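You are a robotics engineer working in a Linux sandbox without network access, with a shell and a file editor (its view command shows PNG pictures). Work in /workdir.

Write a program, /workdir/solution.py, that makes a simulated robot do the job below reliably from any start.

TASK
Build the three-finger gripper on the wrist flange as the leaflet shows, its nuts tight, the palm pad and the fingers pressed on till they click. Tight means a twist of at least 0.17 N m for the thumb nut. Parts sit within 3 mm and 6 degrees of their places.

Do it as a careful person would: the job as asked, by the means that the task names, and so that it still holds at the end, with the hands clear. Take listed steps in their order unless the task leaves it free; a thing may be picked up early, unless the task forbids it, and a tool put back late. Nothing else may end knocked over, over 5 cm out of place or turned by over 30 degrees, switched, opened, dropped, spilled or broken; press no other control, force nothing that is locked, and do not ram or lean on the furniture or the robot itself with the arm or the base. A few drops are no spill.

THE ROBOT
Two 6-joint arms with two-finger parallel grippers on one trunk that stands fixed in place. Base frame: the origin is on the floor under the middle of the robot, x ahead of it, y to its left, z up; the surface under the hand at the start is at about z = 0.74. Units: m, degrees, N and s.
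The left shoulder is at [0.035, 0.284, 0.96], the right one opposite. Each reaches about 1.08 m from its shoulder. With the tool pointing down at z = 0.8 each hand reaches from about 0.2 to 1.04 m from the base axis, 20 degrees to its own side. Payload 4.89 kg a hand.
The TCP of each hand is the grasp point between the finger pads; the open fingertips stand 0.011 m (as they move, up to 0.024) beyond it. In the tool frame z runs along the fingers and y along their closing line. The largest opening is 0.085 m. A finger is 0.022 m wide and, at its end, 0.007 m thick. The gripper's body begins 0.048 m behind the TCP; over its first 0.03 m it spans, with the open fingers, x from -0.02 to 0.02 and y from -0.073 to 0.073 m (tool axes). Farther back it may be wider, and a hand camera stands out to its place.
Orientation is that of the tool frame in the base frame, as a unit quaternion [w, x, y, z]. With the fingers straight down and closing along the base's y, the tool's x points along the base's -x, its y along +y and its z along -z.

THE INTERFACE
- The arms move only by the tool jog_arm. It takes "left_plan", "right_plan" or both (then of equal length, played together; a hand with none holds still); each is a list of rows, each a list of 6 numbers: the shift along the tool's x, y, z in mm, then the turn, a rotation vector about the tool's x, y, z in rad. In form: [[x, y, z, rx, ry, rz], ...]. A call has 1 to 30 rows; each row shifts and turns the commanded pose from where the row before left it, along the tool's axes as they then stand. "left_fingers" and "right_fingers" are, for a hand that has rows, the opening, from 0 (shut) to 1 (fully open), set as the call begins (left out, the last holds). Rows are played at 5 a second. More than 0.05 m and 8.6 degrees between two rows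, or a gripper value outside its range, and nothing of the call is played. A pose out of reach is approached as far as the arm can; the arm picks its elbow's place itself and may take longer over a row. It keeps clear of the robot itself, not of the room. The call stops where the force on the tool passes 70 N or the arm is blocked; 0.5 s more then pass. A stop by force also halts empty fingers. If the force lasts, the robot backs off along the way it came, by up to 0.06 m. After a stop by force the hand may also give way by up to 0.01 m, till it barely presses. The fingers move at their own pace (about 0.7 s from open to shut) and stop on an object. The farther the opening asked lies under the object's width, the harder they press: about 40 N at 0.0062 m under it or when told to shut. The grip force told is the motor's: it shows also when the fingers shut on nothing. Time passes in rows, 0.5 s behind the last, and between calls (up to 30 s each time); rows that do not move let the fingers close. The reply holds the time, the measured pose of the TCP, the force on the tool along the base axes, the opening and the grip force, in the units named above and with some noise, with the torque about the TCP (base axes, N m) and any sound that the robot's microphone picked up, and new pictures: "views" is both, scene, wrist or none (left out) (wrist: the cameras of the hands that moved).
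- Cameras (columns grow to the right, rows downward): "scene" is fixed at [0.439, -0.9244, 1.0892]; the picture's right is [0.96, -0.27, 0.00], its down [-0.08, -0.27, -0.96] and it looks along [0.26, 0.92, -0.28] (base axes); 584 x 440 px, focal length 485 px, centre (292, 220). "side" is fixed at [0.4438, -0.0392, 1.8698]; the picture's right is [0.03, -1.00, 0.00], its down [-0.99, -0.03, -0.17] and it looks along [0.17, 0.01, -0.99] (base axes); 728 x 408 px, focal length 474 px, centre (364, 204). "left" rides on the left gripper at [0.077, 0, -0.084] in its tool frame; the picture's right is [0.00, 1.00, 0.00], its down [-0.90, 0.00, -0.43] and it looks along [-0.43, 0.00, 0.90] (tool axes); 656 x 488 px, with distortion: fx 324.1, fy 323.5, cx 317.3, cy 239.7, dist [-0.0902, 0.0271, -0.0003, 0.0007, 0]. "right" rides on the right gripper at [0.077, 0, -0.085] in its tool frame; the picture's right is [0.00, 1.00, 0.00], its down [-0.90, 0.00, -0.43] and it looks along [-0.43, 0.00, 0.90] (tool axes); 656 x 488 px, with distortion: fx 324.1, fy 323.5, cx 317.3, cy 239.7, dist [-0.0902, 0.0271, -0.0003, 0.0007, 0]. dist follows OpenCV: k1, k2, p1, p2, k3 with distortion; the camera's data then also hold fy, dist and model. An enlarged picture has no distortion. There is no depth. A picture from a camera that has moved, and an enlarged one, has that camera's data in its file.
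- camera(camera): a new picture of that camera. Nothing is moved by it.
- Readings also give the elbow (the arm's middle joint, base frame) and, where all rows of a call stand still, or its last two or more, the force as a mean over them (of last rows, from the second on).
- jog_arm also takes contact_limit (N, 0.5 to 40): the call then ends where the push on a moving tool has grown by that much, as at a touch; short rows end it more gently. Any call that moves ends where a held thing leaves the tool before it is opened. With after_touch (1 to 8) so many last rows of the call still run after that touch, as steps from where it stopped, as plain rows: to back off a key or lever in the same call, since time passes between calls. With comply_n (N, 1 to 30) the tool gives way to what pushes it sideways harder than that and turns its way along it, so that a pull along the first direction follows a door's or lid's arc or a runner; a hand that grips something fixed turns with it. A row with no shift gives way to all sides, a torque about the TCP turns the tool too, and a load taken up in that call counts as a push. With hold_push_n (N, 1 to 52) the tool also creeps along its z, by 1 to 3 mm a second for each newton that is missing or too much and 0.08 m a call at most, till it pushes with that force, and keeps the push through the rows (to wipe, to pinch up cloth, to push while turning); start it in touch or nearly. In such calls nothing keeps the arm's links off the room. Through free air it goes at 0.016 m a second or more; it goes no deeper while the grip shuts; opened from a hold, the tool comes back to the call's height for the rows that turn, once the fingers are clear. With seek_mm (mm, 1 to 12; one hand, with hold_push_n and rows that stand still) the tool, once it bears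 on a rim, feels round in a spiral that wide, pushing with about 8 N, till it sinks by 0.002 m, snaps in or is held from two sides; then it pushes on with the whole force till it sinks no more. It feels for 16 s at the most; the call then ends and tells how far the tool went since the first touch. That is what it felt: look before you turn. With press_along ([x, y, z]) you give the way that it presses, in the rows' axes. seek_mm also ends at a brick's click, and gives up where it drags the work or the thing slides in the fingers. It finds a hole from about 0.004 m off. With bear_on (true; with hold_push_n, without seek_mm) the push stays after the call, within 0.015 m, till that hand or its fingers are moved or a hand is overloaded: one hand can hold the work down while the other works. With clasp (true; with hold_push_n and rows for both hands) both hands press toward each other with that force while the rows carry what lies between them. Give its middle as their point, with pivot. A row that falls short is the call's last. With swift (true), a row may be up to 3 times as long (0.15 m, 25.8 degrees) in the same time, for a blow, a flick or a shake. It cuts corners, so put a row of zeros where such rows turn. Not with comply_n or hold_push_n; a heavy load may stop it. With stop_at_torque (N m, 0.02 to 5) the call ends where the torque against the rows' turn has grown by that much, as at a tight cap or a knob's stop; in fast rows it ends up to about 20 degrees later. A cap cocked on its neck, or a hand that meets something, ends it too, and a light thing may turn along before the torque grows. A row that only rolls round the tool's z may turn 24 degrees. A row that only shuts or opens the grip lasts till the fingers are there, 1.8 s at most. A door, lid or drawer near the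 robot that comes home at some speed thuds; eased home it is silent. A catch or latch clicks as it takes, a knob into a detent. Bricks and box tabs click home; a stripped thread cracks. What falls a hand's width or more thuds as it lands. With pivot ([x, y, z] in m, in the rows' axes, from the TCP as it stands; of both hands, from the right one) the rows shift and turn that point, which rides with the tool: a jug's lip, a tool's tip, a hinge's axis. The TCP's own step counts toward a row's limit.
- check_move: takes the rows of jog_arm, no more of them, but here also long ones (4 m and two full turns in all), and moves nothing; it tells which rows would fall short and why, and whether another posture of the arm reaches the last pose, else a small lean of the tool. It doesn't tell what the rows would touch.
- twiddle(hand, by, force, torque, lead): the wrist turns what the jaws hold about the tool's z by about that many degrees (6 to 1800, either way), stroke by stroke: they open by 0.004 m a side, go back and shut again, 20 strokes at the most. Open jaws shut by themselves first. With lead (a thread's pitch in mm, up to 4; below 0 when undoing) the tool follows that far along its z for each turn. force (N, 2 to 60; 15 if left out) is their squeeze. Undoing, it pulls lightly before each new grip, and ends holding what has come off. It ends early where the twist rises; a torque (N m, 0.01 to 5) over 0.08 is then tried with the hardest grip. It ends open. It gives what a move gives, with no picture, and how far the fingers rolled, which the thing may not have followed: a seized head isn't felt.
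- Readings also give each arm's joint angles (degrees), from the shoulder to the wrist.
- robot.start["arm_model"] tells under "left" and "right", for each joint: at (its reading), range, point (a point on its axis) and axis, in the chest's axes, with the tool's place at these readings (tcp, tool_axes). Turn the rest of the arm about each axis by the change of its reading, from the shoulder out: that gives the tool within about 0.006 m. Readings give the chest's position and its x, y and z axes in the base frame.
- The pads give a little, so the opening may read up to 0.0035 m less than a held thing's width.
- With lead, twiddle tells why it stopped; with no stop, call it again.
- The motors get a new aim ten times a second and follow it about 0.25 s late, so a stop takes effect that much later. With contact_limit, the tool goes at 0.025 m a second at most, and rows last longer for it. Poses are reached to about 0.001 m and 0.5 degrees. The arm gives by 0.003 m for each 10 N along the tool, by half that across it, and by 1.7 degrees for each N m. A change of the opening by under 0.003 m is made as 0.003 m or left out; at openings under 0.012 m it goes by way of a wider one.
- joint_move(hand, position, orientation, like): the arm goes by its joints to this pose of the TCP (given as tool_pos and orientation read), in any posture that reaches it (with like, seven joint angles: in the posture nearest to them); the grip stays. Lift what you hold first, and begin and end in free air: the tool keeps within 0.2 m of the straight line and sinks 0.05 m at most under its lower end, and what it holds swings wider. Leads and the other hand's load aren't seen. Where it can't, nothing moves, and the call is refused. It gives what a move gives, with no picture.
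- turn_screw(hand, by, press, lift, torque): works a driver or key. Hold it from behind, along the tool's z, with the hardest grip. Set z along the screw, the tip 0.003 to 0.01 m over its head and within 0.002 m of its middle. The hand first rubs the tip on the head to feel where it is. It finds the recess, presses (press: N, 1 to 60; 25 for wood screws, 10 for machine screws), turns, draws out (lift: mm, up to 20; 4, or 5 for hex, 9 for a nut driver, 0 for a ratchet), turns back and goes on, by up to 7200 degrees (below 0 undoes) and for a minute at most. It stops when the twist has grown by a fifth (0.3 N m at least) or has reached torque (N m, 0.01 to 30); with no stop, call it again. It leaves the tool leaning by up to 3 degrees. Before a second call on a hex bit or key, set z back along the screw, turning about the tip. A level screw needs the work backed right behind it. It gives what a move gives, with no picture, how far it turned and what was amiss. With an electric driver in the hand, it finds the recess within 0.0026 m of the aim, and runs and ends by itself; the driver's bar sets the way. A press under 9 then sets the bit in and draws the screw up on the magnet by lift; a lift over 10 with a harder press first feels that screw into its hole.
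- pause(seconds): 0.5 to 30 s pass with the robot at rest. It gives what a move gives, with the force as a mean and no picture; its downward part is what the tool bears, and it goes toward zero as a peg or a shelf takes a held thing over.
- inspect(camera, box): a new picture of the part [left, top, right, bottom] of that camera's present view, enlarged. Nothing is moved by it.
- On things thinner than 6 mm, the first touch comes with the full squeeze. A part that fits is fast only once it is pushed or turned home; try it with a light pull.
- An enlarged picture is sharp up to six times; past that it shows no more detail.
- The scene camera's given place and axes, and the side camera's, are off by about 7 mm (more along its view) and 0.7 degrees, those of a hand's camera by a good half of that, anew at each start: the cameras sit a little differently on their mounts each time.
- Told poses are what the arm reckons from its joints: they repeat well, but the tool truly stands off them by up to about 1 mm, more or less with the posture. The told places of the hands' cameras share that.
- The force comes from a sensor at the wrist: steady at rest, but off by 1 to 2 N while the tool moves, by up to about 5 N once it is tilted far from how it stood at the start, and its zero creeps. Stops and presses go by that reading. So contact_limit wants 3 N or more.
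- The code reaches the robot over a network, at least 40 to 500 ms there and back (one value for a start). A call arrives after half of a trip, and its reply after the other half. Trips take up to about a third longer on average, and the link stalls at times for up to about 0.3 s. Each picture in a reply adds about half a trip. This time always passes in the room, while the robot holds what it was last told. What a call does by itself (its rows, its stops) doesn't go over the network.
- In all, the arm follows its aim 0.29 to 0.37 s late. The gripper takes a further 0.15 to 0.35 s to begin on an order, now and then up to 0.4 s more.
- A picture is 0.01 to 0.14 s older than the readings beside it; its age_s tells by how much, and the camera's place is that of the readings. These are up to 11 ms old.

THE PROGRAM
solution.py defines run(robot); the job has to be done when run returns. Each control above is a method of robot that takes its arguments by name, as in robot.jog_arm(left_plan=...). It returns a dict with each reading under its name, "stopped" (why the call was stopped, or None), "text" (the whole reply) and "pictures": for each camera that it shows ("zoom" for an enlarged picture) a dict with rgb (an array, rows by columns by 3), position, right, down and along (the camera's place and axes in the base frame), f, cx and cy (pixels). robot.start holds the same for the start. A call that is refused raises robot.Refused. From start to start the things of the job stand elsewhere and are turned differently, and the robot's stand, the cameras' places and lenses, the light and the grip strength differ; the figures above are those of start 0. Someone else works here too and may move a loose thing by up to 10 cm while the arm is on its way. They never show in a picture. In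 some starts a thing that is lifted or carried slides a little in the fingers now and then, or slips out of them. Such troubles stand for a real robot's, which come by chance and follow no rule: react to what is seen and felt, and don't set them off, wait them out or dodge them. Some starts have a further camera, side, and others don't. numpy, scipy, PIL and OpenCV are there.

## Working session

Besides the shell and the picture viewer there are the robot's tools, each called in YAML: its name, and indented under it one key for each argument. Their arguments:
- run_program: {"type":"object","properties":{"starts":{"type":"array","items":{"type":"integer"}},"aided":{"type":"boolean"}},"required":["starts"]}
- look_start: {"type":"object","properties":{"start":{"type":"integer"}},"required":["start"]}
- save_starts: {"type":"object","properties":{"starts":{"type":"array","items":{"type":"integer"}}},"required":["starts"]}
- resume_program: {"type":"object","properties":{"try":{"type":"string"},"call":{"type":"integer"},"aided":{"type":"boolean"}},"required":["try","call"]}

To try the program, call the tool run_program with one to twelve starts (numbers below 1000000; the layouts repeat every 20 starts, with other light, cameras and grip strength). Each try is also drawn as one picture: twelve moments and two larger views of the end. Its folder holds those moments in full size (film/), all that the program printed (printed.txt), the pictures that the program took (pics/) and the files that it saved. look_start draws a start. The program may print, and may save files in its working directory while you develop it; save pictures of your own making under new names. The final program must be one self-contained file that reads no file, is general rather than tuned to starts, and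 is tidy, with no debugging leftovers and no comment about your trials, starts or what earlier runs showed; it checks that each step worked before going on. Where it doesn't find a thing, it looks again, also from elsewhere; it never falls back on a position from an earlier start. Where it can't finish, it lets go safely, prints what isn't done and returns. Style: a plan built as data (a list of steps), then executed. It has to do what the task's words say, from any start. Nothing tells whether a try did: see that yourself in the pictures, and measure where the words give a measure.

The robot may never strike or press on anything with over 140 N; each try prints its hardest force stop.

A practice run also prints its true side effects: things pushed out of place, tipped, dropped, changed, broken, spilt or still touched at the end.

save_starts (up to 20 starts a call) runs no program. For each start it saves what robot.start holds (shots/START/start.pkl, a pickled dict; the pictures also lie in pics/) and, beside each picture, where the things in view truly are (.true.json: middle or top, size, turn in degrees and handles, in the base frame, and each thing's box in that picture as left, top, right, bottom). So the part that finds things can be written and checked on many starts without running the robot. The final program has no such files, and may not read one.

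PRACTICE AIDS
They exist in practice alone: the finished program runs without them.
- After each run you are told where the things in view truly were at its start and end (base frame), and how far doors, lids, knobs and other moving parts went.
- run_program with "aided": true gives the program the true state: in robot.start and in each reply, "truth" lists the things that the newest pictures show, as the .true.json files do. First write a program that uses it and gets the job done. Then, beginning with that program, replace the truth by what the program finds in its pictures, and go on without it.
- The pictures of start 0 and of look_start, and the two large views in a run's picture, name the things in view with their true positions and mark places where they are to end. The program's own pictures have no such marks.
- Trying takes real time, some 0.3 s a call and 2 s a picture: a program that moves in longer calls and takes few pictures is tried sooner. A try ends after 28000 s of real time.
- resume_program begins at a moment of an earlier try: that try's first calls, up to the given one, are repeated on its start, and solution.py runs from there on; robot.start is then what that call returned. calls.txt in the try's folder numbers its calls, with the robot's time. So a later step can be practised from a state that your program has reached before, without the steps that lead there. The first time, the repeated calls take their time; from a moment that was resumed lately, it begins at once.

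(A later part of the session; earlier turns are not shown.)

```bash
cd /workdir; cat src/d_arm.py src/e_bench.py
```

```text
# ----------------------------------------------------------------------------------------------------------- arms

STILL = [0.0] * 6
FULL_GAP = 0.085


def lean_and_turn(T):
    """A tool's orientation as a lean from the vertical (a rotation vector) and a turn about the vertical."""
    lean = swing(-Z, T[:3, 2])
    return lean, bearing(twist(np.r_[0, 0, 0, -lean])[:3, :3] @ T[:3, 1]) - 90


class Arm:
    """One arm: its readings, its kinematics, and its moves."""

    def __init__(self, robot, side):
        self.robot, self.side = robot, side
        self.sign = 1 if side == "left" else -1
        self.clicked = False                # whether a click has been heard during this arm's moves
        self.read(robot.start)
        self.aim = self.T                   # the commanded pose
        self.lens = robot.start["pictures"][side]
        self.camera = inv(self.T) @ camera_pose(self.lens)
        self.grey = np.zeros(2)             # the bench's redness and yellowness in this camera
        self.load = None                    # the thing in the jaws, with its pose in the tool frame
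        self.width = 0.0                    # how wide that thing is between the jaws
        model = robot.start["arm_model"][side]
        chest = pose(np.transpose(robot.start["chest axes"]), robot.start["chest position"])
        at = carry(chest, model["point"] + [model["tcp"]])
        across = chest[:3, :3] @ model["axis"][1]

        def span(i, j):
            return length(np.cross(at[j] - at[i], across))
        self.base, self.range = at[0], np.array(model["range"])[[0, 1, 3, 4, 5, 6]]
        self.upper, self.fore, self.link = span(1, 3), span(3, 4), span(5, 6) / math.sqrt(2)
        self.offset = (at[5] - at[0]) @ across
        self.hand = length(at[7] - at[6]) + self.link

    def read(self, reply):
        w, x, y, z = reply[self.side + "_orientation"]
        self.T = pose(Rotation.from_quat([x, y, z, w]).as_matrix(), reply[self.side + "_tool_pos"])
        self.gap = reply[self.side + "_finger_gap"]
        self.force = np.array(reply.get(self.side + "_mean force", reply[self.side + "_ft_force"]))  # dev
        self.clicked |= any(line.startswith("heard") and ("snap" in line or "click" in line)
                            for line in reply.get("text", "").splitlines())
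        self.joints = np.array(reply[self.side + "_joint angles"])[[0, 1, 3, 4, 5, 6]]
        self.reply = reply
        return reply

    def posture(self, T, spare=8):
        """The joint angles for a tool pose and balls (x, y, z, radius) round the wrist; None if it is out of reach."""
        z = T[:3, 2]
        wrist = T[:3, 3] - self.hand * z
        out = wrist - self.base
        if math.hypot(out[0], out[1]) < 0.25:
            return None
        pan = math.atan2(out[1], out[0]) - math.asin(self.offset / math.hypot(out[0], out[1]))
        ahead, across = np.array([math.cos(pan), math.sin(pan), 0]), np.array([-math.sin(pan), math.cos(pan), 0])
        link = unit(np.cross(z, across))
        u, v = (out - self.link * link) @ ahead, (out - self.link * link)[2]
        bend = (u * u + v * v - self.upper ** 2 - self.fore ** 2) / (2 * self.upper * self.fore)
        if abs(bend) >= 1:
            return None
        elbow = math.acos(bend)
        lift = math.atan2(u, v) - math.atan2(self.fore * math.sin(elbow), self.upper + self.fore * bend)
        roll = math.atan2(-T[:3, 0] @ np.cross(link, z), T[:3, 1] @ np.cross(link, z))
        q = np.degrees([-self.sign * pan, lift, elbow, lift + elbow + math.atan2(link[2], link @ ahead),
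                        math.acos(-self.sign * z @ across), self.sign * roll])
        if (q < self.range[:, 0] + spare).any() or (q > self.range[:, 1] - spare).any() or q[2] < 2 + 2 * spare:
            return None
        joint = wrist - self.link * link
        forearm = joint - self.offset * across
        balls = [(T[:3, 3] - 0.15 * z, 0.045), (wrist, 0.06), (wrist - 0.03 * z, 0.055), (joint, 0.06),
                 (joint - 0.03 * link, 0.055), (forearm, 0.06), (forearm - 0.3 * self.offset * across, 0.055)]
        return q, np.array([np.r_[p, r] for p, r in balls])

    def way(self, start, goal, step):
        """Poses from start to goal, turning the way round that the last joint allows."""
        (lean0, turn0), (lean1, turn1) = lean_and_turn(start), lean_and_turn(goal)
        turn = wrap(turn1 - turn0)
        ends = [self.posture(T, -3) for T in (start, goal)]
        if all(ends):
            change = ends[1][0] - ends[0][0]
            turn += 360 * round((self.sign * (change[5] - change[0]) - turn) / 360)
        swept = math.hypot(math.degrees(length(lean1 - lean0)), turn) * 1.1
        n = max(1, math.ceil(length(goal[:3, 3] - start[:3, 3]) / step), math.ceil(swept / 8))
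        return [twist(np.r_[(1 - s) * start[:3, 3] + s * goal[:3, 3], (1 - s) * lean0 + s * lean1])
                @ frame(rz=turn0 + s * turn) @ DOWN for s in np.arange(1, n + 1) / n]

    def ask(self, control, **arguments):
        try:
            return getattr(self.robot, control)(**arguments)
        except self.robot.Refused as refusal:
            raise Trouble(f"the robot refused {control}: {refusal}") from None

    def play(self, poses, gap=None, **options):
        """Plays a list of poses; tells whether they ran to their end."""
        if gap is not None:
            options[self.side + "_fingers"] = float(np.clip(gap / FULL_GAP, 0, 1))
        for i in range(0, len(poses), 30):
            batch, before = poses[i:i + 30], self.T
            rows = [(untwist(inv(a) @ b) * [1000, 1000, 1000, 1, 1, 1]).tolist() for a, b in zip([self.aim] + batch, batch)]
            stopped = self.read(self.ask("jog_arm", **{self.side + "_plan": rows}, **options))["stopped"]
            self.aim = self.T if stopped else batch[-1]
            if self.load and "left the tool" in str(stopped):
                self.read(self.ask("jog_arm", **{self.side + "_plan": [STILL] * 5, self.side + "_fingers": 0}))
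            if self.load and self.gap < 4 * MM:
                self.load = None
                raise Dropped((self.T if stopped else before)[:3, 3])
            if stopped:
                return False
        return True

    def set_jaws(self, gap):
        self.play([self.aim], gap)
        self.play([self.aim])

    def move(self, *goals, gap=None, step=0.04):
        """Goes through free air by way of the goals."""
        for _ in range(3):
            poses = []
            for goal in goals:
                poses += self.way(poses[-1] if poses else self.aim, goal, step)
            if not self.play(poses + [poses[-1]], gap):
                raise Trouble(f"the {self.side} arm was stopped")
            off, turn = apart(self.T, goals[-1])
            if off < 0.002 and turn < 1.2:
                return
            self.aim, goals = self.T, goals[-1:]
        raise Trouble(f"the {self.side} arm does not reach its pose")

    def feel(self, goal, back, distances, limit):
        """Nears the goal by these distances (mm) till something pushes back this hard; tells whether the way was free."""
        poses = [shifted(goal, d * MM * back) for d in distances]
        free = self.play(self.way(self.aim, poses[0], 5 * MM) + poses[1:], contact_limit=limit)
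        self.aim = self.T
        return free

    def push(self, force, seconds, **options):
        """Presses straight down for a while."""
        self.play([self.aim] * round(5 * seconds), hold_push_n=force, press_along=(-self.T[2, :3]).tolist(), **options)
        self.aim = self.T

    def twiddle(self, **options):
        self.read(self.ask("twiddle", hand=self.side, **options))
        self.aim = self.T
        return self.reply

    def meets_twist(self, torque):
        """Takes hold of what is between the jaws and turns it clockwise; tells whether it resists with this torque."""
        opening = self.gap
        if -self.sign * self.joints[5] > 110:
            self.move(self.aim @ frame(rz=-60))
        self.set_jaws(0)
        more = np.clip(torque - self.reply[self.side + "_ft_torque"][2], 0.05, torque + 0.05)
        self.play([self.aim @ frame(rz=turn) for turn in range(4, 44, 4)], stop_at_torque=float(more))
        met = "torque grew" in str(self.reply["stopped"])
        self.set_jaws(opening)
        return met

    def look(self, points=None):
        """An enlarged picture of these points, or of all that the jaws leave in view."""
        height, width = self.lens["rgb"].shape[:2]
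        box = np.array([0.2 * width, 0, 0.77 * width, 0.57 * height])
        if points is not None:
            local = carry(inv(self.T @ self.camera), points)
            xy = np.clip(local[:, :2] / np.maximum(local[:, 2:], 0.02), -1, 1)
            squeeze = 1 + self.lens.get("dist", [0])[0] * np.sum(xy * xy, 1, keepdims=True)
            uv = xy * squeeze * self.lens["f"] + [self.lens["cx"], self.lens["cy"]]
            half = np.array([width, height]) * np.clip(np.max((np.ptp(uv, axis=0) + 20) / [width, height]), 1 / 6, 1) / 2
            middle = np.clip((uv.min(0) + uv.max(0)) / 2, half, [width, height] - half)
            box = np.r_[middle - half, middle + half]
        reply = self.ask("inspect", camera=self.side, box=[int(round(v)) for v in box])
        return View(reply["pictures"]["zoom"], self)


# ---------------------------------------------------------------------------------------------------------- bench

SIGHT = unit([-0.146, 0, 0.989])        # a line of sight, in the tool frame, that passes well clear of the jaws
SURVEY = [(0.44, 0.36), (0.44, 0.12), (0.66, 0.12), (0.86, 0.12), (0.88, 0.36), (0.66, 0.36)]
CALIBRATION = [(0, 0, 0, 0.34), (0, 0, 24, 0.25), (75, 22, 0, 0.25), (140, 0, 0, 0.24), (0, 0, -20, 0.26),
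               (-75, -22, 0, 0.25), (-140, 0, 12, 0.24)]        # the hand's turn, its two tilts, and its distance
ROUNDS = [(0, 0, 12, 0.33), (110, 18, -10, 0.31), (-110, -18, -10, 0.31)]       # standpoints round the flange, likewise
FLOORS = {"flange": 20 * MM, "servo": 42 * MM, "guide": 58 * MM, "cover": 79 * MM}   # where a dropped thing can lie
SEARCH_ORDER = ["guide", "cover", "cam", "slider", "servo", "finger", "pad", "nut", "sleeve"]
LYING = (4, 4, 1.5, 4, 4, 6)            # how far a loose thing may be off its last pose, in mm and degrees
FLAT = (4, 4, 0.05, 0.05, 0.05, 3)
CELL = 5 * MM
MAP = np.stack(np.meshgrid(np.arange(0.2, 1.3, CELL), np.arange(-0.8, 0.8, CELL), [BENCH], indexing="ij"), -1)[:, :, 0]
JAWS = [0, 1, 6, 7]                     # which of the hand's boxes are the fingertips


def around(thing, margin):
    """Points that span the thing and a margin."""
    return (carry(thing.T, thing.shape.corners[::3])[:, None] + margin * np.r_[np.eye(3), -np.eye(3)]).reshape(-1, 3)


def box_gaps(points, middles, halves):
    """How far each box stays from the points, up to 20 mm."""
    points = points[((points > (middles - halves).min(0) - 0.02) & (points < (middles + halves).max(0) + 0.02)).all(1)]
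    outside = np.maximum(abs(points[:, None] - middles) - halves, 0)
    return np.sqrt(np.einsum("ijk,ijk->ij", outside, outside).min(0, initial=0.02 ** 2))


def room_for(arm, T, gap, points, load=None):
    """How far the fingertips, and the rest with the load, stay from the points and the bench; below 0 out of reach."""
    posture = arm.posture(T)
    if posture is None or arm.sign * T[1, 3] < -0.22:
        return -1, -1
    middles, halves = hand_boxes(round(gap / MM))
    if load is not None:
        corners = carry(load.T, load.shape.corners)
        middles = np.vstack([middles, (corners.max(0) + corners.min(0)) / 2])
        halves = np.vstack([halves, np.ptp(corners, axis=0) / 2])
    points = points[abs(points[:, :2] - T[:2, 3]).max(1) < 0.4]
    gaps = np.minimum(box_gaps(carry(inv(T), points), middles, halves),
                      T[2, 3] + middles @ T[2, :3] - halves @ abs(T[2, :3]) - BENCH)
    balls = posture[1]
    lowest = (balls[:, 2] - balls[:, 3]).min()
    tall = points[points[:, 2] > lowest - 0.02]
    wrist = (np.linalg.norm(tall[:, None] - balls[:, :3], axis=2) - balls[:, 3]).min(initial=lowest - BENCH)
    return gaps[JAWS].min(), min(np.delete(gaps, JAWS).min(), wrist)


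class Bench:
    """What stands where, and the means to look at it and to get about in it."""

    def __init__(self, robot, needed):
        self.arms = [Arm(robot, "right"), Arm(robot, "left")]
        self.busy = None                    # the arm that worked last
        self.needed = needed                # how many of each kind are not yet built in
        self.fixtures, self.built, self.loose = [], [], []
        self.clutter = np.zeros((0, 3))     # points that stand for all that is on the bench and has no model
        self.top = np.zeros(MAP.shape[:2], bool)

    @property
    def things(self):
        return self.fixtures + self.built + self.loose

    def obstacles(self, but=None):
        return np.concatenate([self.clutter] + [t.cloud() for t in self.things if t is not but])

    def others(self, thing):
        return [t for t in self.things if t is not thing]

    def off_axis(self, points):
        """How far the nearest of the points is from the flange's axis."""
        return np.linalg.norm((points - self.built[0].T[:3, 3]).reshape(-1, 3)[:, :2], axis=1).min()

    def rise(self, thing):
        """How far the thing has to be lifted to come clear of the built parts round it."""
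        points = np.concatenate([t.cloud() for t in self.built])
        near = np.linalg.norm((points - thing.middle)[:, :2], axis=1) < thing.shape.radius
        return max(0.03, points[near, 2].max(initial=0) + 0.012 - thing.cloud()[:, 2].min())

    # Getting about

    def route(self, arm, start, goal, gap):
        """Poses to pass on the way to the goal that keep the hand and its load clear; None if there are none."""
        points = self.obstacles()

        def room(T):
            return min(room_for(arm, T, gap, points, arm.load))

        def clear(a, b):
            return all(room(T) >= min(15 * MM, *(r + 0.15 * length(T[:3, 3] - end[:3, 3]) - MM for end, r in ends))
                       and room(T) >= 0 for T in arm.way(a, b, 0.02))

        def raised(T, z, pull):
            return shifted(T, max(z - T[2, 3], 0) * Z + pull * unit((arm.base - T[:3, 3]) * [1, 1, 0]))
        ends = [(T, room(T)) for T in (start, goal)]
        if clear(start, goal):
            return [goal]
        for z, pull in sorted(itertools.product(BENCH + np.arange(0.07, 0.32, 0.03), (0, 0.06, 0.14)), key=sum):
            ups = [next((W for W in (raised(T, z, 0), raised(T, z, pull)) if room(W) > 0 and clear(T, W)), None)
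                   for T in (start, goal)]
            if all(W is not None for W in ups):
                stops = [ups[0], raised(start, z, pull), raised(goal, z, pull), ups[1]]
                if all(map(clear, stops, stops[1:])):
                    return stops + [goal]

    def travel(self, arm, goal, gap=None):
        """Takes the hand to the goal through free air, with the other arm out of the way."""
        for other in self.arms:
            if other is not arm and apart(other.T, self.parking(other))[0] > 0.01:
                self.go(other, self.parking(other))
        self.busy = arm
        self.go(arm, goal, gap)

    def go(self, arm, goal, gap=None):
        stops = self.route(arm, arm.aim, goal, max(arm.gap, gap or 0))
        if stops is None:
            raise Trouble(f"the {arm.side} hand has no clear way")
        arm.move(*stops, gap=gap)

    @staticmethod
    def parking(arm):
        return frame((0.45, 0.5 * arm.sign, BENCH + 0.34)) @ DOWN

    # Looking

    def look_from(self, arm, target, distance, turns=(0,), tilt=(0, 0)):
        """Aims the hand's camera at the target; tells whether there was a pose to do it from."""
        points, outward = self.obstacles(), frame(rz=bearing(target - arm.base))
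        for lean, turn in itertools.product(range(0, 41, 8), turns):
            T = outward @ frame(ry=-lean) @ inv(outward) @ frame(rx=tilt[0], ry=tilt[1]) @ frame(rz=turn) @ DOWN
            sight = T[:3, :3] @ SIGHT
            T[:3, 3] = target + sight * distance / sight[2] - T[:3, :3] @ arm.camera[:3, 3]
            if min(room_for(arm, T, arm.gap, points)) > 15 * MM and self.route(arm, arm.aim, T, arm.gap):
                self.travel(arm, T)
                return True
        return False

    def arms_for(self, place):
        """The arms, first the one that has the shorter way to this place."""
        return sorted(self.arms, key=lambda arm: length(arm.T[:3, 3] - place) - 0.5 * arm.sign * place[1])

    def sweep(self, shift=(0, 0)):
        """Views of the whole bench."""
        views = []
        for arm in sorted(self.arms, key=lambda arm: -apart(arm.T, self.parking(arm))[0]):
            for x, y in SURVEY:
                if self.look_from(arm, np.array([x + shift[0], arm.sign * (y + shift[1]), BENCH]), 0.39):
                    views.append(arm.look())
        return views

    def survey(self):
        """Finds the flange, calibrates both cameras on it, and maps the bench."""
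        views = []
        for shift in ((0, 0), (0.08, -0.12), (-0.08, 0.12)):
            views += self.sweep(shift)
            for arm in self.arms:
                tints = np.concatenate([v.raw_tints[::8, ::8].reshape(-1, 3) for v in views if v.arm is arm])
                arm.grey = np.median(tints[tints[:, 2] > math.log(60), :2], 0)
            flanges = [t for arm in self.arms for t in find([v for v in views if v.arm is arm], "flange", 1, [], [0])]
            self.built = sorted((t for t in flanges if t.score > 0.45), key=lambda t: -t.score)[:1]
            if self.built:
                break
        else:
            raise GiveUp("the wrist flange is nowhere to be seen")
        for arm in sorted(self.arms, key=lambda arm: -apart(arm.T, self.parking(arm))[0]):
            flange = self.built[0]
            close = [arm.look(carry(flange.T, flange.shape.corners)) for turn, *tilt, distance in CALIBRATION
                     if self.look_from(arm, carry(flange.T, 20 * MM * Z), distance, (turn, turn / 2), tilt)]
            self.built = [calibrate(arm, close, flange)]
            views += close[:1]
        self.fixtures = [refitted(views, Thing("rack", level(t.T, BENCH)), FLAT, 4 * MM)
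                         for t in find(views, "rack", 1, self.things, [0])[:1] if t.score > 0.42]
        self.chart(views)
        self.take_stock(views)
        self.search()

    def take_stock(self, views, fallen=False, floors=(0,)):
        """Forgets the loose things that the views don't bear out, and looks in them for all that are missing."""
        for thing in list(self.loose):
            score = rating(views, refitted(views, thing, LYING, 3 * MM, self.things, most=300), self.others(thing))
            if score is not None and score < 0.45:
                print("   forgets", thing.kind, thing.middle.round(3), score)  # dev
                self.loose.remove(thing)
        doubtful = []
        for kind, missing in self.missing().items():
            rests = range(len(RESTS[kind]) if fallen else USUAL_RESTS.get(kind, 1))
            found = distinct([t for floor in floors for t in find(views, kind, missing, self.things, rests, BENCH + floor)])
            print("   found", kind, [(t.middle.round(3).tolist(), round(float(t.score), 2)) for t in found[:missing + 2]])  # dev
            if fallen: keep(views, self, kind)  # dev
            sure = [t for t in found if t.score > 0.7] if sum(t.score > 0.62 for t in found) <= missing else []
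            doubtful += [t for t in found[:missing + 2] if t not in sure]
            for thing in sure:
                self.note(thing)
        for thing in sorted(doubtful, key=lambda t: -t.score):
            if thing.kind in self.missing() and not any(overlap(thing, t) for t in self.things):
                self.confirm(thing)

    def confirm(self, thing):
        """Takes a close look at what may be a part."""
        for arm in self.arms_for(thing.middle):
            if self.look_from(arm, thing.middle, 0.23, (0, 60, -60, 120, -120)):
                seen = self.sight(arm.look(around(thing, 12 * MM)), thing)
                if seen:
                    self.note(seen)
                return

    def sight(self, view, thing):
        """The loose thing as a close view shows it, or None if it is not there."""
        others, guesses = self.others(thing), [thing]
        for widely in (False, True):
            if widely:
                place = np.r_[thing.middle[:2], max(BENCH, thing.cloud()[:, 2].min())]
                guesses = likely_poses(view, thing.kind, place, range(len(RESTS[thing.kind])), 4)
            free = max((examined(view, t, LYING, others) for t in guesses), key=lambda t: t.score)
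            free = examined(view, free, LYING, others, reach=MM)
            flat = examined(view, laid_flat(free), (4, 4, 0.05, 0.03, 0.03, 6), others, reach=1.5 * MM)
            best = flat if flat.score > free.score - 0.04 and apart(flat.T, free.T)[0] < 3 * MM else free
            print(f"   sight {thing.kind} {free.score:.2f} flat {flat.score:.2f} moved", six(inv(thing.T) @ best.T), "free-flat", six(inv(flat.T) @ free.T))  # dev
            debug(view, [best], others, "sight")  # dev
            if best.score > 0.58:
                return best

    def note(self, thing):
        self.loose.append(thing)
        away = np.linalg.norm((self.clutter - thing.middle)[:, :2], axis=1)
        self.clutter = self.clutter[away > thing.shape.radius + 20 * MM]

    def missing(self):
        counts = {kind: n - sum(t.kind == kind for t in self.loose) for kind, n in self.needed.items()}
        return {kind: counts[kind] for kind in SEARCH_ORDER if counts.get(kind, 0) > 0}

    def search(self, place=None):
        """Looks for what is missing: round a place, on the flange, then over the whole bench from other standpoints."""
        def round_the_place():
            arm = self.arms_for(place)[0]
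            self.take_stock([arm.look() for aside in (-0.05, 0.05) if self.look_from(
                arm, np.array([place[0] + aside, place[1] + aside, BENCH]), 0.37, (0, 60, -60))], True)

        def on_the_flange():
            arm = self.arms_for(self.built[0].middle)[0]
            views = [arm.look() for turn, *tilt, distance in ROUNDS
                     if self.look_from(arm, self.built[0].middle, distance, (turn, turn / 2), tilt)]
            self.take_stock(views, True, [0] + [FLOORS[t.kind] for t in self.built if t.kind in FLOORS])
        stages = [on_the_flange]
        if place is not None:
            stages.insert(int(self.off_axis(place) < 0.09), round_the_place)
        stages += [lambda shift=shift: self.take_stock(self.sweep(shift), True) for shift in ((0.04, 0.05), (-0.05, -0.07))]
        for stage in stages:
            if self.missing():
                print("   searching", self.missing(), stage.__name__)  # dev
                stage()

    def chart(self, views):
        """Marks the bare bench, finds the leaflet's stand, and takes whatever else is on the bench for clutter."""
        bare, pale = np.zeros((2, *MAP.shape[:2]), bool)
        for view in views:
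            red, yellow, light = np.moveaxis(view.tints, 2, 0)
            plain = (abs(red) < 0.1) & (abs(yellow) < 0.11) & (light > -0.5) & (light < 0.3)
            plain &= cv2.blur(np.linalg.norm(view.field, axis=2), (5, 5)) < 0.2
            masks = sample(np.dstack([plain, (light > 0.2) & (abs(red) < 0.25)]).astype(np.float32), view.pixels(MAP))
            bare |= (masks[..., 0] > 0.9) & view.covers(MAP)
            pale |= (masks[..., 1] > 0.5) & view.covers(MAP)
        patches = label(binary_opening(bare, iterations=2))[0]
        bare &= binary_dilation(patches == np.bincount(patches[patches > 0]).argmax(), iterations=3)
        top = cv2.fillConvexPoly(np.zeros(bare.shape, np.uint8), cv2.convexHull(np.argwhere(bare)[:, ::-1]), 1) > 0
        covered = top & ~bare & ~binary_dilation(self.footprints(self.things), iterations=2)
        patches, count = label(binary_opening(binary_closing(covered, iterations=2), iterations=5))
        if count:
            self.find_leaflet(views, MAP[patches == np.bincount(patches[pale], minlength=2)[1:].argmax() + 1])
        covered &= ~binary_dilation(self.footprints(self.fixtures), iterations=4)
        heights = np.minimum(3 * CELL * distance_transform_edt(covered), 0.1)
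        self.clutter = np.concatenate([(MAP + z * Z)[::2, ::2][heights[::2, ::2] > z] for z in np.arange(0.016, 0.1, 0.012)])
        self.top = binary_erosion(top, iterations=3)

    def find_leaflet(self, views, patch):
        """Fits the leaflet's stand to the near edge of the patch of bench that it covers."""
        rows = np.unique(patch[:, 1])
        if len(rows) * CELL > 0.3:
            front = np.array([patch[patch[:, 1] == y, 0].min() for y in rows])
            slope, x = siegelslopes(front, rows)
            y = np.mean(rows[abs(front - x - slope * rows) < 0.015][[0, -1]])
            guess = Thing("leaflet", frame((x + slope * y, y, BENCH), rz=-math.degrees(math.atan(slope))))
            self.fixtures.append(refitted(views, guess, (10, 20, 0.1, 0.1, 0.1, 3), 10 * MM))

    @staticmethod
    def footprints(things):
        mask = np.zeros(MAP.shape[:2], np.uint8)
        for thing in things:
            cells = np.round((carry(thing.T, thing.shape.corners) - MAP[0, 0])[:, 1::-1] / CELL).astype(np.int32)
            cv2.fillConvexPoly(mask, cv2.convexHull(cells), 1)
        return mask > 0
```

```bash
cd /workdir; cat src/f_grips.py
```

```text
# ---------------------------------------------------------------------------------------------------------- grips

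@dataclass
class Hold:
    """Two faces to take a thing by: the point between them, the jaws' turns, the width, and how far the tips pass it."""
    point: tuple
    turns: tuple
    width: float
    past: float
    builds: tuple = ()      # the tool's tilts at which the thing can be built in from this hold
    skew: float = 0
    cost: float = 0


@dataclass(eq=False)
class Grip:
    T: np.ndarray           # the tool's pose in the thing's frame
    width: float
    builds: bool
    cost: float


ROUND, ACROSS, ALONG = tuple(range(0, 360, 15)), (0, 180), (90, 270)
HOLDS = {
    "servo": [Hold((1, 0, 20), ACROSS, 28, 8, (0,)), Hold((12, 0, 14), ACROSS, 28, 5), Hold((12, 0, 14), ALONG, 46, 5)],
    "sleeve": [Hold((0, 0, 18), ROUND, 18, 7, (0,)), Hold((0, 0, 14), ROUND[::3], 18, 5)],
    "guide": [Hold((*carry(frame(rz=a), (49, 0, 0))[:2], 17), (a + side,), 32, 9, (0,), cost=0.5 * (side == 0))
              for a in (0, 120, 240) for side in ACROSS],
    "cam": [Hold((0, 0, 12.5), ROUND, 21.9, 5, (0,))],
    "slider": [Hold((0, 0, 17), ALONG, 14, 4, (0, 15, -15)), Hold((0, 0, 17), ACROSS, 16, 3.3, (0,), cost=0.3),
               Hold((-3, 0, 6), ALONG, 38, 4), Hold((-3, 0, 7), ACROSS, 20, 4)],
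    "cover": [Hold((0, 0, 14), ROUND, 20, 6.5, (0,))],
    "nut": [Hold((0, 0, 12.5), ROUND, 23.2, 7, (0,))],
    "pad": [Hold((0, 0, 8), ROUND, 31, 4.5, (0,))],
    "finger": [Hold((3, 0, 58), ACROSS, 17.9, 11, (0,)), Hold((3, 0, 30), ACROSS, 17.9, 5, cost=0.5),
               Hold((0.4, 0, 11), ALONG, 21, 0, skew=3.5),
               Hold((0.4, 0, 8), ALONG, 21, 6, skew=2), Hold((4, 0, 32), ALONG, 20, 6, skew=8, cost=1)],
}
STAND_OFF = 55 * MM
MOST_TILT = 52


@lru_cache(maxsize=None)
def grips_of(kind):
    """All grips on such a thing in which the hand touches it with the pads alone."""
    shape, grips = SHAPES[kind], []
    points = np.concatenate([shape.cloud(), shape.points[::2]])
    for hold in HOLDS[kind]:
        middles, halves = hand_boxes(round(hold.width + 3))
        for turn, tilt, shy in itertools.product(hold.turns, range(-180, 180, 15), (0, 2.5, 5)):
            T = (frame(np.multiply(hold.point, MM), ry=hold.skew) @ frame(rz=turn) @ frame(ry=tilt) @ DOWN
                 @ frame(((hold.past - shy) * MM - fingertip(hold.width * MM)) * Z))
            if abs(tilt) < MOST_TILT or len(RESTS[kind]) > 1:
                if box_gaps(carry(inv(T), points), middles, halves).min() > 0.25 * MM:
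                    grips.append(Grip(T, hold.width * MM, tilt in hold.builds, hold.cost + 0.06 * shy ** 2))
    return grips


def tilt_of(T):
    return angle(T[:3, 2], -Z)


def handling(arm, tool, width, ways, points):
    """The cost of having the jaws round this width here and leaving along the ways, and the opening to use."""
    if arm.posture(tool) is None:
        return math.inf, None
    rel = points - tool[:3, 3]
    points = points[np.linalg.norm(rel[:, :2], axis=1) < 0.1 + 1.3 * (points[:, 2] - BENCH)]
    for play in (10 * MM, 6 * MM):
        at = tool @ frame((fingertip(width) - fingertip(width + play)) * Z)
        tips, body = room_for(arm, at, width + play, points)
        for way, share in itertools.product(ways, (1, 0.6, 0.3)):
            if min(tips, body) > 0:
                tips, body = np.minimum((tips, body), room_for(arm, shifted(at, share * way), width + play, points))
        if tips > 1.2 * MM and body > 2.5 * MM:
            joints = arm.posture(at)[0]
            return (2 * max(0, 1 - tips / (5 * MM)) ** 2 + 3 * max(0, 1 - body / (12 * MM)) ** 2 + (play < 8 * MM)
                    + 0.5 * (joints[5] / 150) ** 4 + 2 * max(0, 1 - joints[2] / 45)), width + play
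    return math.inf, None


@dataclass
class Move:
    """One pick and place."""
    thing: Thing
    arm: Arm
    grip: Grip
    opening: float
    target: np.ndarray
    builds: bool


class Planner:
    """Plans how a loose thing gets to one of its seats, by way of free spots on the bench where that is needed."""

    def __init__(self, bench, thing, seats=(), entry=0.0):
        self.bench, self.thing, self.seats, self.entry = bench, thing, seats, entry
        self.points = bench.obstacles(but=thing)
        self.costs = {}
        self.effort = 0

    def cost(self, arm, tool, width, rise):
        key = (arm.side, width, rise, *np.round(tool[:3].ravel() * 2000).astype(int))
        if key not in self.costs:
            self.costs[key] = handling(arm, tool, width, [-STAND_OFF * tool[:3, 2], rise * Z], self.points)
        return self.costs[key]

    def moves(self, start, targets, builds):
        """The moves from this pose to one of the targets, the best first."""
        queue, rise, ups = [], self.bench.rise(Thing(self.thing.kind, start)), np.array(targets)[:, 2, :3]
        self.effort += 1
        for grip in grips_of(self.thing.kind):
            pick = start @ grip.T
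            if (grip.builds or not builds) and tilt_of(pick) < MOST_TILT:
                tilts = np.degrees(np.arccos(np.clip(-ups @ grip.T[:3, 2], -1, 1)))
                for arm, k in itertools.product(self.bench.arms, np.flatnonzero(tilts < MOST_TILT)):
                    cost = (grip.cost + (tilt_of(pick) / 45) ** 2 + (tilts[k] / (20 if builds else 45)) ** 2
                            - 2 * arm.sign * pick[1, 3] + 0.3 * (arm is not self.bench.busy))
                    queue.append((cost, len(queue), arm, grip, targets[k], None))
        heapq.heapify(queue)
        while queue:
            cost, n, arm, grip, target, opening = heapq.heappop(queue)
            if opening:
                yield Move(self.thing, arm, grip, opening, target, builds)
                continue
            taking, opening = self.cost(arm, start @ grip.T, grip.width, rise)
            if opening:
                putting, fits = self.cost(arm, target @ grip.T, grip.width, self.entry + 0.015 if builds else 0.03)
                if fits:
                    heapq.heappush(queue, (cost + taking + putting, n, arm, grip, target, opening))

    @cached_property
    def spots(self):
        """Roomy places on the bench, the handiest first."""
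        bench = self.bench
        taken = bench.footprints(bench.others(self.thing))
        taken[tuple(np.round((bench.clutter - MAP[0, 0])[:, :2] / CELL).astype(int).T)] = True
        room, radius = distance_transform_edt(~taken) * CELL, self.thing.shape.radius
        cost = (-12 * np.minimum(room - radius, 0.07) + 2 * np.maximum(abs(np.linalg.norm(MAP[..., :2], axis=2) - 0.62), 0.1)
                + 0.7 * np.linalg.norm(MAP - self.thing.middle, axis=2))
        cost[(room < radius + 0.012) | (distance_transform_edt(bench.top) * CELL < radius + 0.02)
             | (np.linalg.norm(MAP - bench.built[0].middle, axis=2) < 0.13 + radius)] = math.inf
        spots = []
        while len(spots) < 4 and cost.min() < math.inf:
            spots.append(MAP[np.unravel_index(cost.argmin(), cost.shape)])
            cost[np.linalg.norm(MAP - spots[-1], axis=2) < 0.08] = math.inf
        return spots

    def lays(self, rests):
        """For each of the rests and each spot, the thing's poses there at all turns."""
        return ([frame(spot, rz=turn) @ rest for turn in range(0, 360, 30)] for rest in rests for spot in self.spots)

    def stagings(self, start, last):
        """Moves to a free spot, first those that leave the thing the most upright; the last leaves it fit to build in."""
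        kind = self.thing.kind
        rests = [rest for rest in sorted(RESTS[kind], key=lambda rest: -rest[2, 2])
                 if not last or any(g.builds and tilt_of(rest @ g.T) < MOST_TILT for g in grips_of(kind))]
        for targets in self.lays(rests):
            tried = []
            for move in self.moves(start, targets, False):
                if not any(move.target is target for target in tried):
                    tried.append(move.target)
                    yield move
                if len(tried) == 3:
                    break

    def first_move(self, start, stops):
        """The first move of a way to a seat with so many stops on the bench; None if there is none."""
        if stops == 0:
            return next(self.moves(start, self.seats, True), None)
        for move in itertools.islice(self.stagings(start, stops == 1), 24):
            if self.effort > 400:
                break
            if self.first_move(move.target, stops - 1):
                return move

    def onward(self, stops):
        self.effort = 0
        return self.first_move(self.thing.T, stops)

    def aside(self):
        """A move that just takes the thing to a free spot; None if there is none."""
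        return next(self.stagings(self.thing.T, False), None)

    def resting_place(self, arm):
        """A free spot's pose for the thing that this arm holds; None if it can't be set down."""
        def cost(target):
            tool = target @ inv(arm.load.T)
            return self.cost(arm, tool, arm.width, 0.03)[0] + (tilt_of(tool) / 45) ** 2 + apart(tool, arm.T)[1] / 400
        targets = [T for turns in self.lays(RESTS[self.thing.kind]) for T in turns if tilt_of(T @ inv(arm.load.T)) < 60]
        return min((T for T in targets if cost(T) < math.inf), key=cost, default=None)
```

```bash
cd /workdir; cat src/g_work.py src/h_plan.py
```

```text
# ----------------------------------------------------------------------------------------------------------- work

CROWDED = 0.09          # loose things this near the flange's axis are in the way
TIGHT = 0.17            # N m
HOVER = 16 * MM
HELD = (0.8, 0.4, 0.8, 1, 1, 1.5)       # how far a thing may be off its grip, in mm and degrees


@dataclass
class Step:
    """A part, what it goes on, its seats there (mm, degrees), how far over a seat it first engages, and its fastening."""
    kind: str
    on: str
    seats: list
    entry: float
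    fastening: str = None
    proud: float = 2.8      # how far over its seat it may stand before it is fastened, in mm


class Builder:
    """Carries out the steps."""

    def __init__(self, robot, plan):
        self.bench = Bench(robot, Counter(step.kind for step in plan))
        self.mislaid = None         # near where a part went missing
        self.flaws = []

    def do(self, step):
        """Builds one part in, trying again after troubles."""
        bench, count, troubles = self.bench, len(self.bench.built), 0
        for _ in range(30):
            try:
                self.put_aside()
                move = self.choose(step)
                print(f"{move.thing.kind}: {move.arm.side} builds={move.builds} tilt {tilt_of(move.thing.T @ move.grip.T):.0f}/{tilt_of(move.target @ move.grip.T):.0f} w {move.grip.width*1e3:.0f} at", np.round(move.thing.middle, 3), "up", round(move.thing.T[2, 2], 2), "t", move.arm.reply["clock"])  # dev
                if self.take(move):
                    if move.builds:
                        self.build_in(move.arm, step)
                    else:
                        self.set_down(move.arm, move.target)
            except Trouble as trouble:
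                print(f"{step.kind}: {trouble}")
                troubles += 1
                self.mislaid = trouble.place if isinstance(trouble, Dropped) else self.mislaid
            if len(bench.built) > count:
                return
            if troubles > 9:
                break
        raise GiveUp(f"the {step.kind} could not be built in")

    def seats(self, step):
        """The free seats for this step's part, at each turn that fits, each with the thing that it is on."""
        bench, period = self.bench, PERIOD.get(step.kind, 360) or 15
        seats = [(base.T @ frame(np.multiply(at, MM), rz=turn), base) for base in bench.built if base.kind == step.on
                 for *at, turn in step.seats]
        return [(T @ frame(rz=turn), base) for T, base in seats for turn in range(0, 360, period)
                if not any(t.kind == step.kind and length((t.T - T)[:2, 3]) < 0.01 for t in bench.built)]

    def choose(self, step):
        """The next move: with what crowds the flange, else with a part for this step, else with what hems that in."""
        bench = self.bench
        if self.mislaid is not None or step.kind in bench.missing():
            place, self.mislaid = self.mislaid, None
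            bench.search(place)
        seats = [T for T, _ in self.seats(step)]
        loose = sorted(bench.loose, key=lambda t: bench.off_axis(t.cloud()))
        crowding = [t for t in loose if bench.off_axis(t.cloud()) < CROWDED]
        parts = [Planner(bench, t, seats, step.entry * MM) for t in loose if t.kind == step.kind]
        if not parts:
            raise GiveUp(f"a {step.kind} is nowhere to be seen")

        def options():
            yield from (Planner(bench, t).aside() for t in crowding if t.kind != step.kind)
            for group in ([p for p in parts if p.thing in crowding], parts):
                yield from (p.onward(stops) for stops in range(4) for p in group)
            gaps = [(length(t.middle - p.thing.middle) - t.shape.radius - p.thing.shape.radius, k)
                    for p in parts for k, t in enumerate(loose) if t is not p.thing]
            yield from (Planner(bench, loose[k]).aside() for gap, k in sorted(gaps) if gap < 0.05)
        move = next(filter(None, options()), None)
        if move is None:
            for part in parts:
                bench.loose.remove(part.thing)
                bench.confirm(part.thing)
            raise Trouble("there is no way to take it")
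        return move

    def take(self, move):
        """Picks the thing up; tells whether it did, and does not where the thing lies otherwise than was planned for."""
        bench, thing, arm, grip = self.bench, move.thing, move.arm, move.grip
        planned = thing.T @ grip.T
        bench.travel(arm, planned @ frame(-STAND_OFF * Z), move.opening)
        seen = bench.sight(arm.look(around(thing, 10 * MM)), thing)
        if seen is None:
            bench.loose.remove(thing)
            self.mislaid = thing.middle
            raise Trouble("it is no longer where it was")
        if PERIOD.get(thing.kind) == 0:
            seen.T = turned(shifted(thing.T, seen.middle - thing.middle), swing(thing.T[:3, 2], seen.T[:3, 2]), seen.middle)
        thing.T, tool = seen.T, seen.T @ grip.T
        shift, turn = apart(planned, tool)
        if shift > 4 * MM or turn > 7:
            return False
        arm.move(tool @ frame(-0.04 * Z))
        if not all(arm.feel(tool, -tool[:3, 2], d, 6) for d in ((35, 30, 25, 20, 15, 12.5, 10, 7.5), (5, 2.5, 0))):
            print("   met", six(inv(tool) @ arm.T), arm.force)  # dev
            arm.move(tool @ frame(-STAND_OFF * Z), step=0.012)
            raise Trouble("the hand met something on its way to it")
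        off = (inv(tool) @ arm.T)[:3, 3] * [1, 0, 1]
        arm.set_jaws(0)
        print("   at grasp", six(inv(tool) @ arm.T), "gap", arm.gap, arm.force, arm.reply[arm.side + "_gripper_force"])  # dev
        if not -6.5 * MM < arm.gap - grip.width < 3 * MM:
            self.let_go(arm, move.opening)
            raise Trouble("the jaws did not close on it")
        arm.load, arm.width = Thing(thing.kind, shifted(inv(grip.T), -off)), grip.width
        bench.loose.remove(thing)
        arm.move(shifted(arm.aim, bench.rise(thing) * Z), step=0.01)
        return True

    @staticmethod
    def let_go(arm, opening):
        """Opens the jaws and draws the hand back."""
        arm.load = None
        arm.set_jaws(opening)
        arm.move(arm.aim @ frame(-STAND_OFF * Z), step=0.012)

    def measure_load(self, arm):
        """Measures how the thing sits in the jaws; tells whether that showed."""
        held, others = Thing(arm.load.kind, arm.T @ arm.load.T), self.bench.things
        view = arm.look(around(held, 9 * MM))
        kept = examined(view, held, HELD, others, arm.T, 1.5 * MM)
        slid = [examined(view, t, np.multiply(HELD, 1.4), others, arm.T, 1.2 * MM)
                for t in likely_slips(view, held, carry(arm.T, (fingertip(arm.width) - 5 * MM) * Z))]
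        seen = max([kept] + [t for t in slid if t.score > kept.score + 0.04], key=lambda t: t.score)
        axes = pose(arm.T[:3, :3], held.middle)  # dev
        print(f"   load {kept.score:.2f} {seen.score:.2f}", six(inv(axes) @ seen.T @ inv(held.T) @ axes), "SLID" * (seen is not kept), arm.gap)  # dev
        debug(view, [seen], others, "load")  # dev
        if seen.score > 0.5:
            arm.load = Thing(held.kind, inv(arm.T) @ seen.T)
        return seen.score > 0.5

    def set_down(self, arm, target):
        """Puts the held thing on the bench, by feel."""
        bench, kind = self.bench, arm.load.kind
        bench.travel(arm, shifted(target @ inv(arm.load.T), 0.025 * Z))
        self.measure_load(arm)
        tool = target @ inv(arm.load.T)
        opening = handling(arm, tool, arm.width, [], bench.obstacles())[1] or arm.width + 6 * MM
        if arm.feel(tool, Z, (20, 15, 10, 7.5, 5), 6):
            arm.feel(tool, Z, (2.5, 0, -0.7), 4)
        else:
            arm.push(4, 1)
        print("   down", six(inv(tool) @ arm.T), arm.force)  # dev
        bench.loose.append(Thing(kind, target))
        self.let_go(arm, opening)

    def put_aside(self):
        """Frees a hand that still holds something."""
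        for arm in self.bench.arms:
            if arm.load:
                target = Planner(self.bench, Thing(arm.load.kind, arm.T @ arm.load.T)).resting_place(arm)
                if target is None:
                    raise GiveUp(f"there is no place to set the {arm.load.kind} down")
                self.set_down(arm, target)

    def look_at_stack(self, arm, part):
        """A view of the built parts, and the move that takes them from their known poses to where that view has them."""
        bench = self.bench
        view = arm.look(np.r_[circle(68, 58, 12) * MM + bench.built[0].T[:3, 3], around(part, 5 * MM)])
        move, score = fit([view], bench.built, (1.5, 1.5, 0.7, 0.05, 0.05, 0.15), 2 * MM, [part, *bench.loose], most=900)
        print(f"   stack {score:.2f}", np.round((carry(move, bench.built[0].middle) - bench.built[0].middle) * 1e3, 2))  # dev
        debug(view, [Thing(t.kind, move @ t.T) for t in bench.built], [part], "stack")  # dev
        return view, move if score > 0.35 else np.eye(4)

    def build_in(self, arm, step):
        """Takes the held part to a seat, puts it in, fastens it, and checks it."""
        bench, points, spent = self.bench, self.bench.obstacles(), []

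        def fitting(seat):
            tool = seat @ inv(arm.load.T)
            cost, opening = handling(arm, tool, arm.width, [(step.entry * MM + HOVER) * Z], points)
            return cost + apart(tool, arm.T)[1] / 400 + sum(apart(seat, T)[1] < 50 for T in spent), opening
        for attempt in range(3):
            seat, base = min(self.seats(step), key=lambda s: fitting(s[0])[0])
            hover = shifted(seat, (step.entry * MM + HOVER) * Z)
            bench.travel(arm, hover @ inv(arm.load.T))
            if not self.measure_load(arm):
                raise Trouble("it does not show in the jaws")
            opening = fitting(seat)[1]
            if opening is None:
                continue
            goal, arm.clicked = self.sight_seat(arm, seat, base), False
            try:
                if not self.insert(arm, step, goal @ inv(arm.load.T), 2.5 * attempt):
                    arm.move(hover @ inv(arm.load.T), step=5 * MM)
                    spent.append(seat)
                    continue
                fast = getattr(self, step.fastening)(arm, goal) if step.fastening else False
            except Dropped:
                print(f"{step.kind}: it slipped out of the jaws at its seat")
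                fast = False
            self.let_go(arm, max(opening, arm.gap))
            return self.check(arm, step, seat, fast)
        raise Trouble("it does not go in as it is held")

    def sight_seat(self, arm, seat, base):
        """The seat as the hand's camera shows it from just above."""
        held = Thing(arm.load.kind, arm.T @ arm.load.T)
        view, move = self.look_at_stack(arm, held)
        if base is not self.bench.built[0]:
            others = [held] + [Thing(t.kind, move @ t.T) for t in self.bench.built if t is not base]
            seen = examined(view, Thing(base.kind, move @ base.T), (0.7, 0.7, 0.1, 0.03, 0.03, 0.5), others, reach=1.5 * MM)
            print(f"   base {seen.score:.2f}", six(inv(move @ base.T) @ seen.T))  # dev
            if seen.score > 0.6:
                move = seen.T @ inv(base.T)
        return move @ seat

    @staticmethod
    def insert(arm, step, tool, seek):
        """Lowers the held part till the tool is at this pose, feeling round so far (mm) if it catches; tells if it is in."""
        def height():
            return (arm.T - tool)[2, 3] / MM
        def state(tag): print("   " + tag, np.round((arm.T - tool)[:3, 3] * 1e3, 2), round(apart(arm.T, tool)[1], 1), arm.force, extra(arm.reply))  # dev
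        if arm.feel(tool, Z, step.entry + np.array([13, 10.5, 8, 5.5, 3]), 6):
            arm.feel(tool, Z, [*np.arange(step.entry + 0.5, step.entry - 5, -2.5), *np.arange(step.entry - 7, 4, -4.5), 1], 6)
        state("lowered")  # dev
        for _ in range(5):
            before = height()
            arm.push(10, 1.6, comply_n=3)
            state("pushed")  # dev
            if height() < step.proud or arm.clicked:
                return True
            if before - height() < 0.7:
                if not seek:
                    break
                arm.push(12, 1, seek_mm=seek)
                state("sought")  # dev
                seek = 0
        return False

    def press(self, arm, goal):
        """Presses the part till it clicks: in the jaws, and with the fingertips on its top if it slides in them."""
        top, start = Thing(arm.load.kind, goal).cloud(), arm.T[2, 3]
        for force in (14, 17, 20, 23, 27, 32):
            if not arm.clicked and start - arm.T[2, 3] < 6 * MM:
                arm.push(force, 1.4)
                print("   pressed", force, round((arm.T[2, 3] - start) * 1e3, 1), arm.force, extra(arm.reply))  # dev
        if not arm.clicked:
            self.let_go(arm, arm.width + 8 * MM)
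            spot = top[top[:, 2] > top[:, 2].max() - 2.5 * MM].mean(0)
            tool = pose(arm.T[:3, :3], spot) @ frame(-fingertip(0) * Z)
            arm.move(shifted(tool, max(0.015, arm.T[2, 3] - tool[2, 3]) * Z), gap=0)
            arm.feel(tool, Z, (12, 8, 4, 0, -3), 6)
            for force in (20, 28, 36, 45):
                if not arm.clicked:
                    arm.push(force, 1.4)
                    print("   topped", force, six(inv(tool) @ arm.T), arm.force, extra(arm.reply))  # dev
            arm.move(shifted(arm.aim, 0.01 * Z), step=5 * MM)
        return arm.clicked

    @staticmethod
    def screw(arm, goal):
        """Turns the nut down till it is tight; tells whether it is."""
        arm.load, stiff = None, 0
        for _ in range(6):
            reply = arm.twiddle(by=1800, force=20, torque=1.45 * TIGHT, lead=1.25)
            print("   twiddled", np.round((arm.T - goal)[:3, 3] * 1e3, 1), extra(reply))  # dev
            stiff += reply["fingers rolled"] < 100 * reply["strokes"]
            if "torque asked" in str(reply["stopped"]) or stiff and arm.meets_twist(1.1 * TIGHT):
                return True
            if stiff == 3 or reply["stopped"]:
                break
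        return False

    def check(self, arm, step, seat, fast):
        """Looks whether the part is in its seat and notes it as built; if not, as loose or mislaid."""
        bench, part = self.bench, Thing(step.kind, seat)
        for again in (False, True):
            if again and not bench.look_from(arm, part.middle, 0.2, (bearing(arm.T[:3, 1]) + 20, bearing(arm.T[:3, 1]) + 160)):
                break
            view, move = self.look_at_stack(arm, part)
            stack, there = [Thing(t.kind, move @ t.T) for t in bench.built], Thing(step.kind, move @ seat)
            seated = examined(view, there, (0.6, 0.6, 0.3, 0.02, 0.02, 2), stack, reach=1.5 * MM)
            high = max((examined(view, Thing(step.kind, shifted(there.T, z * MM * Z)), (0.5, 0.5, 2, 2, 2, 3), stack, reach=2 * MM)
                        for z in np.arange(4, step.entry + 4, 4)), key=lambda t: t.score)
            print(f"   built {seated.score:.2f}", six(inv(there.T) @ seated.T), f"high {high.score:.2f}", six(inv(there.T) @ high.T), fast)  # dev
            debug(view, [seated], stack, "built")  # dev
            if high.score > max(0.58, seated.score + 0.1) and (high.T - there.T)[2, 3] > 3 * MM and not fast:
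                bench.loose.append(Thing(step.kind, inv(move) @ high.T))
                raise Trouble("it stands over its seat")
            if fast or seated.score > 0.45:
                bench.built.append(Thing(step.kind, inv(move) @ seated.T if seated.score > 0.45 else seat))
                bench.needed[step.kind] -= 1
                if step.fastening and not fast:
                    self.flaws.append(f"a {step.kind} is in its place but not known to be fast")
                return
        self.mislaid = part.middle
        raise Trouble("it is not in its seat")

    def finish(self):
        """Sets down what is still held and takes both hands clear."""
        try:
            self.put_aside()
        except (Trouble, GiveUp) as why:
            print(f"Could not set down what the hand holds: {why}")
        for arm in sorted(self.bench.arms, key=lambda arm: arm is not self.bench.busy):
            try:
                self.bench.go(arm, self.bench.parking(arm))
            except Trouble as why:
                print(f"Could not park: {why}")


# ----------------------------------------------------------------------------------------------------------- plan

def round_the_axis(radius, z, first):
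    return [(radius * math.cos(math.radians(a)), radius * math.sin(math.radians(a)), z, a) for a in range(first, 360, 120)]


PLAN = [
    Step("servo", "flange", [(0, 0, 20, 0)], entry=7.7),
    *3 * [Step("sleeve", "flange", round_the_axis(STUD_CIRCLE, 20.2, 60), entry=67.7)],
    Step("guide", "flange", [(0, 0, 48.6, 0)], entry=39.3),
    Step("cam", "servo", [(0, 0, 34.4, 0)], entry=8.8),
    *3 * [Step("slider", "guide", round_the_axis(41, 11.7, 0), entry=12.7)],
    Step("cover", "flange", [(0, 0, 73.3, 0)], entry=19.3),
    *3 * [Step("nut", "flange", round_the_axis(STUD_CIRCLE, 78.7, 60), entry=9.3, fastening="screw", proud=8.2)],
    Step("pad", "cover", [(0, 0, 12.4, 0)], entry=8.2, fastening="press", proud=3.5),
    *3 * [Step("finger", "slider", [(0, 0, 19.8, 0)], entry=12.3, fastening="press", proud=5)],
]


def run(robot):
    builder, undone = Builder(robot, PLAN), list(PLAN)
    try:
        builder.bench.survey()
        while undone:
            builder.do(undone[0])
            undone.pop(0)
    except (GiveUp, Trouble) as why:
        print(f"Stopped: {why}. Not built in: {', '.join(step.kind for step in undone)}.")
    builder.finish()
    for flaw in builder.flaws:
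        print(f"Not done: {flaw}.")
    if not undone and not builder.flaws:
        print("The gripper is built.")
```

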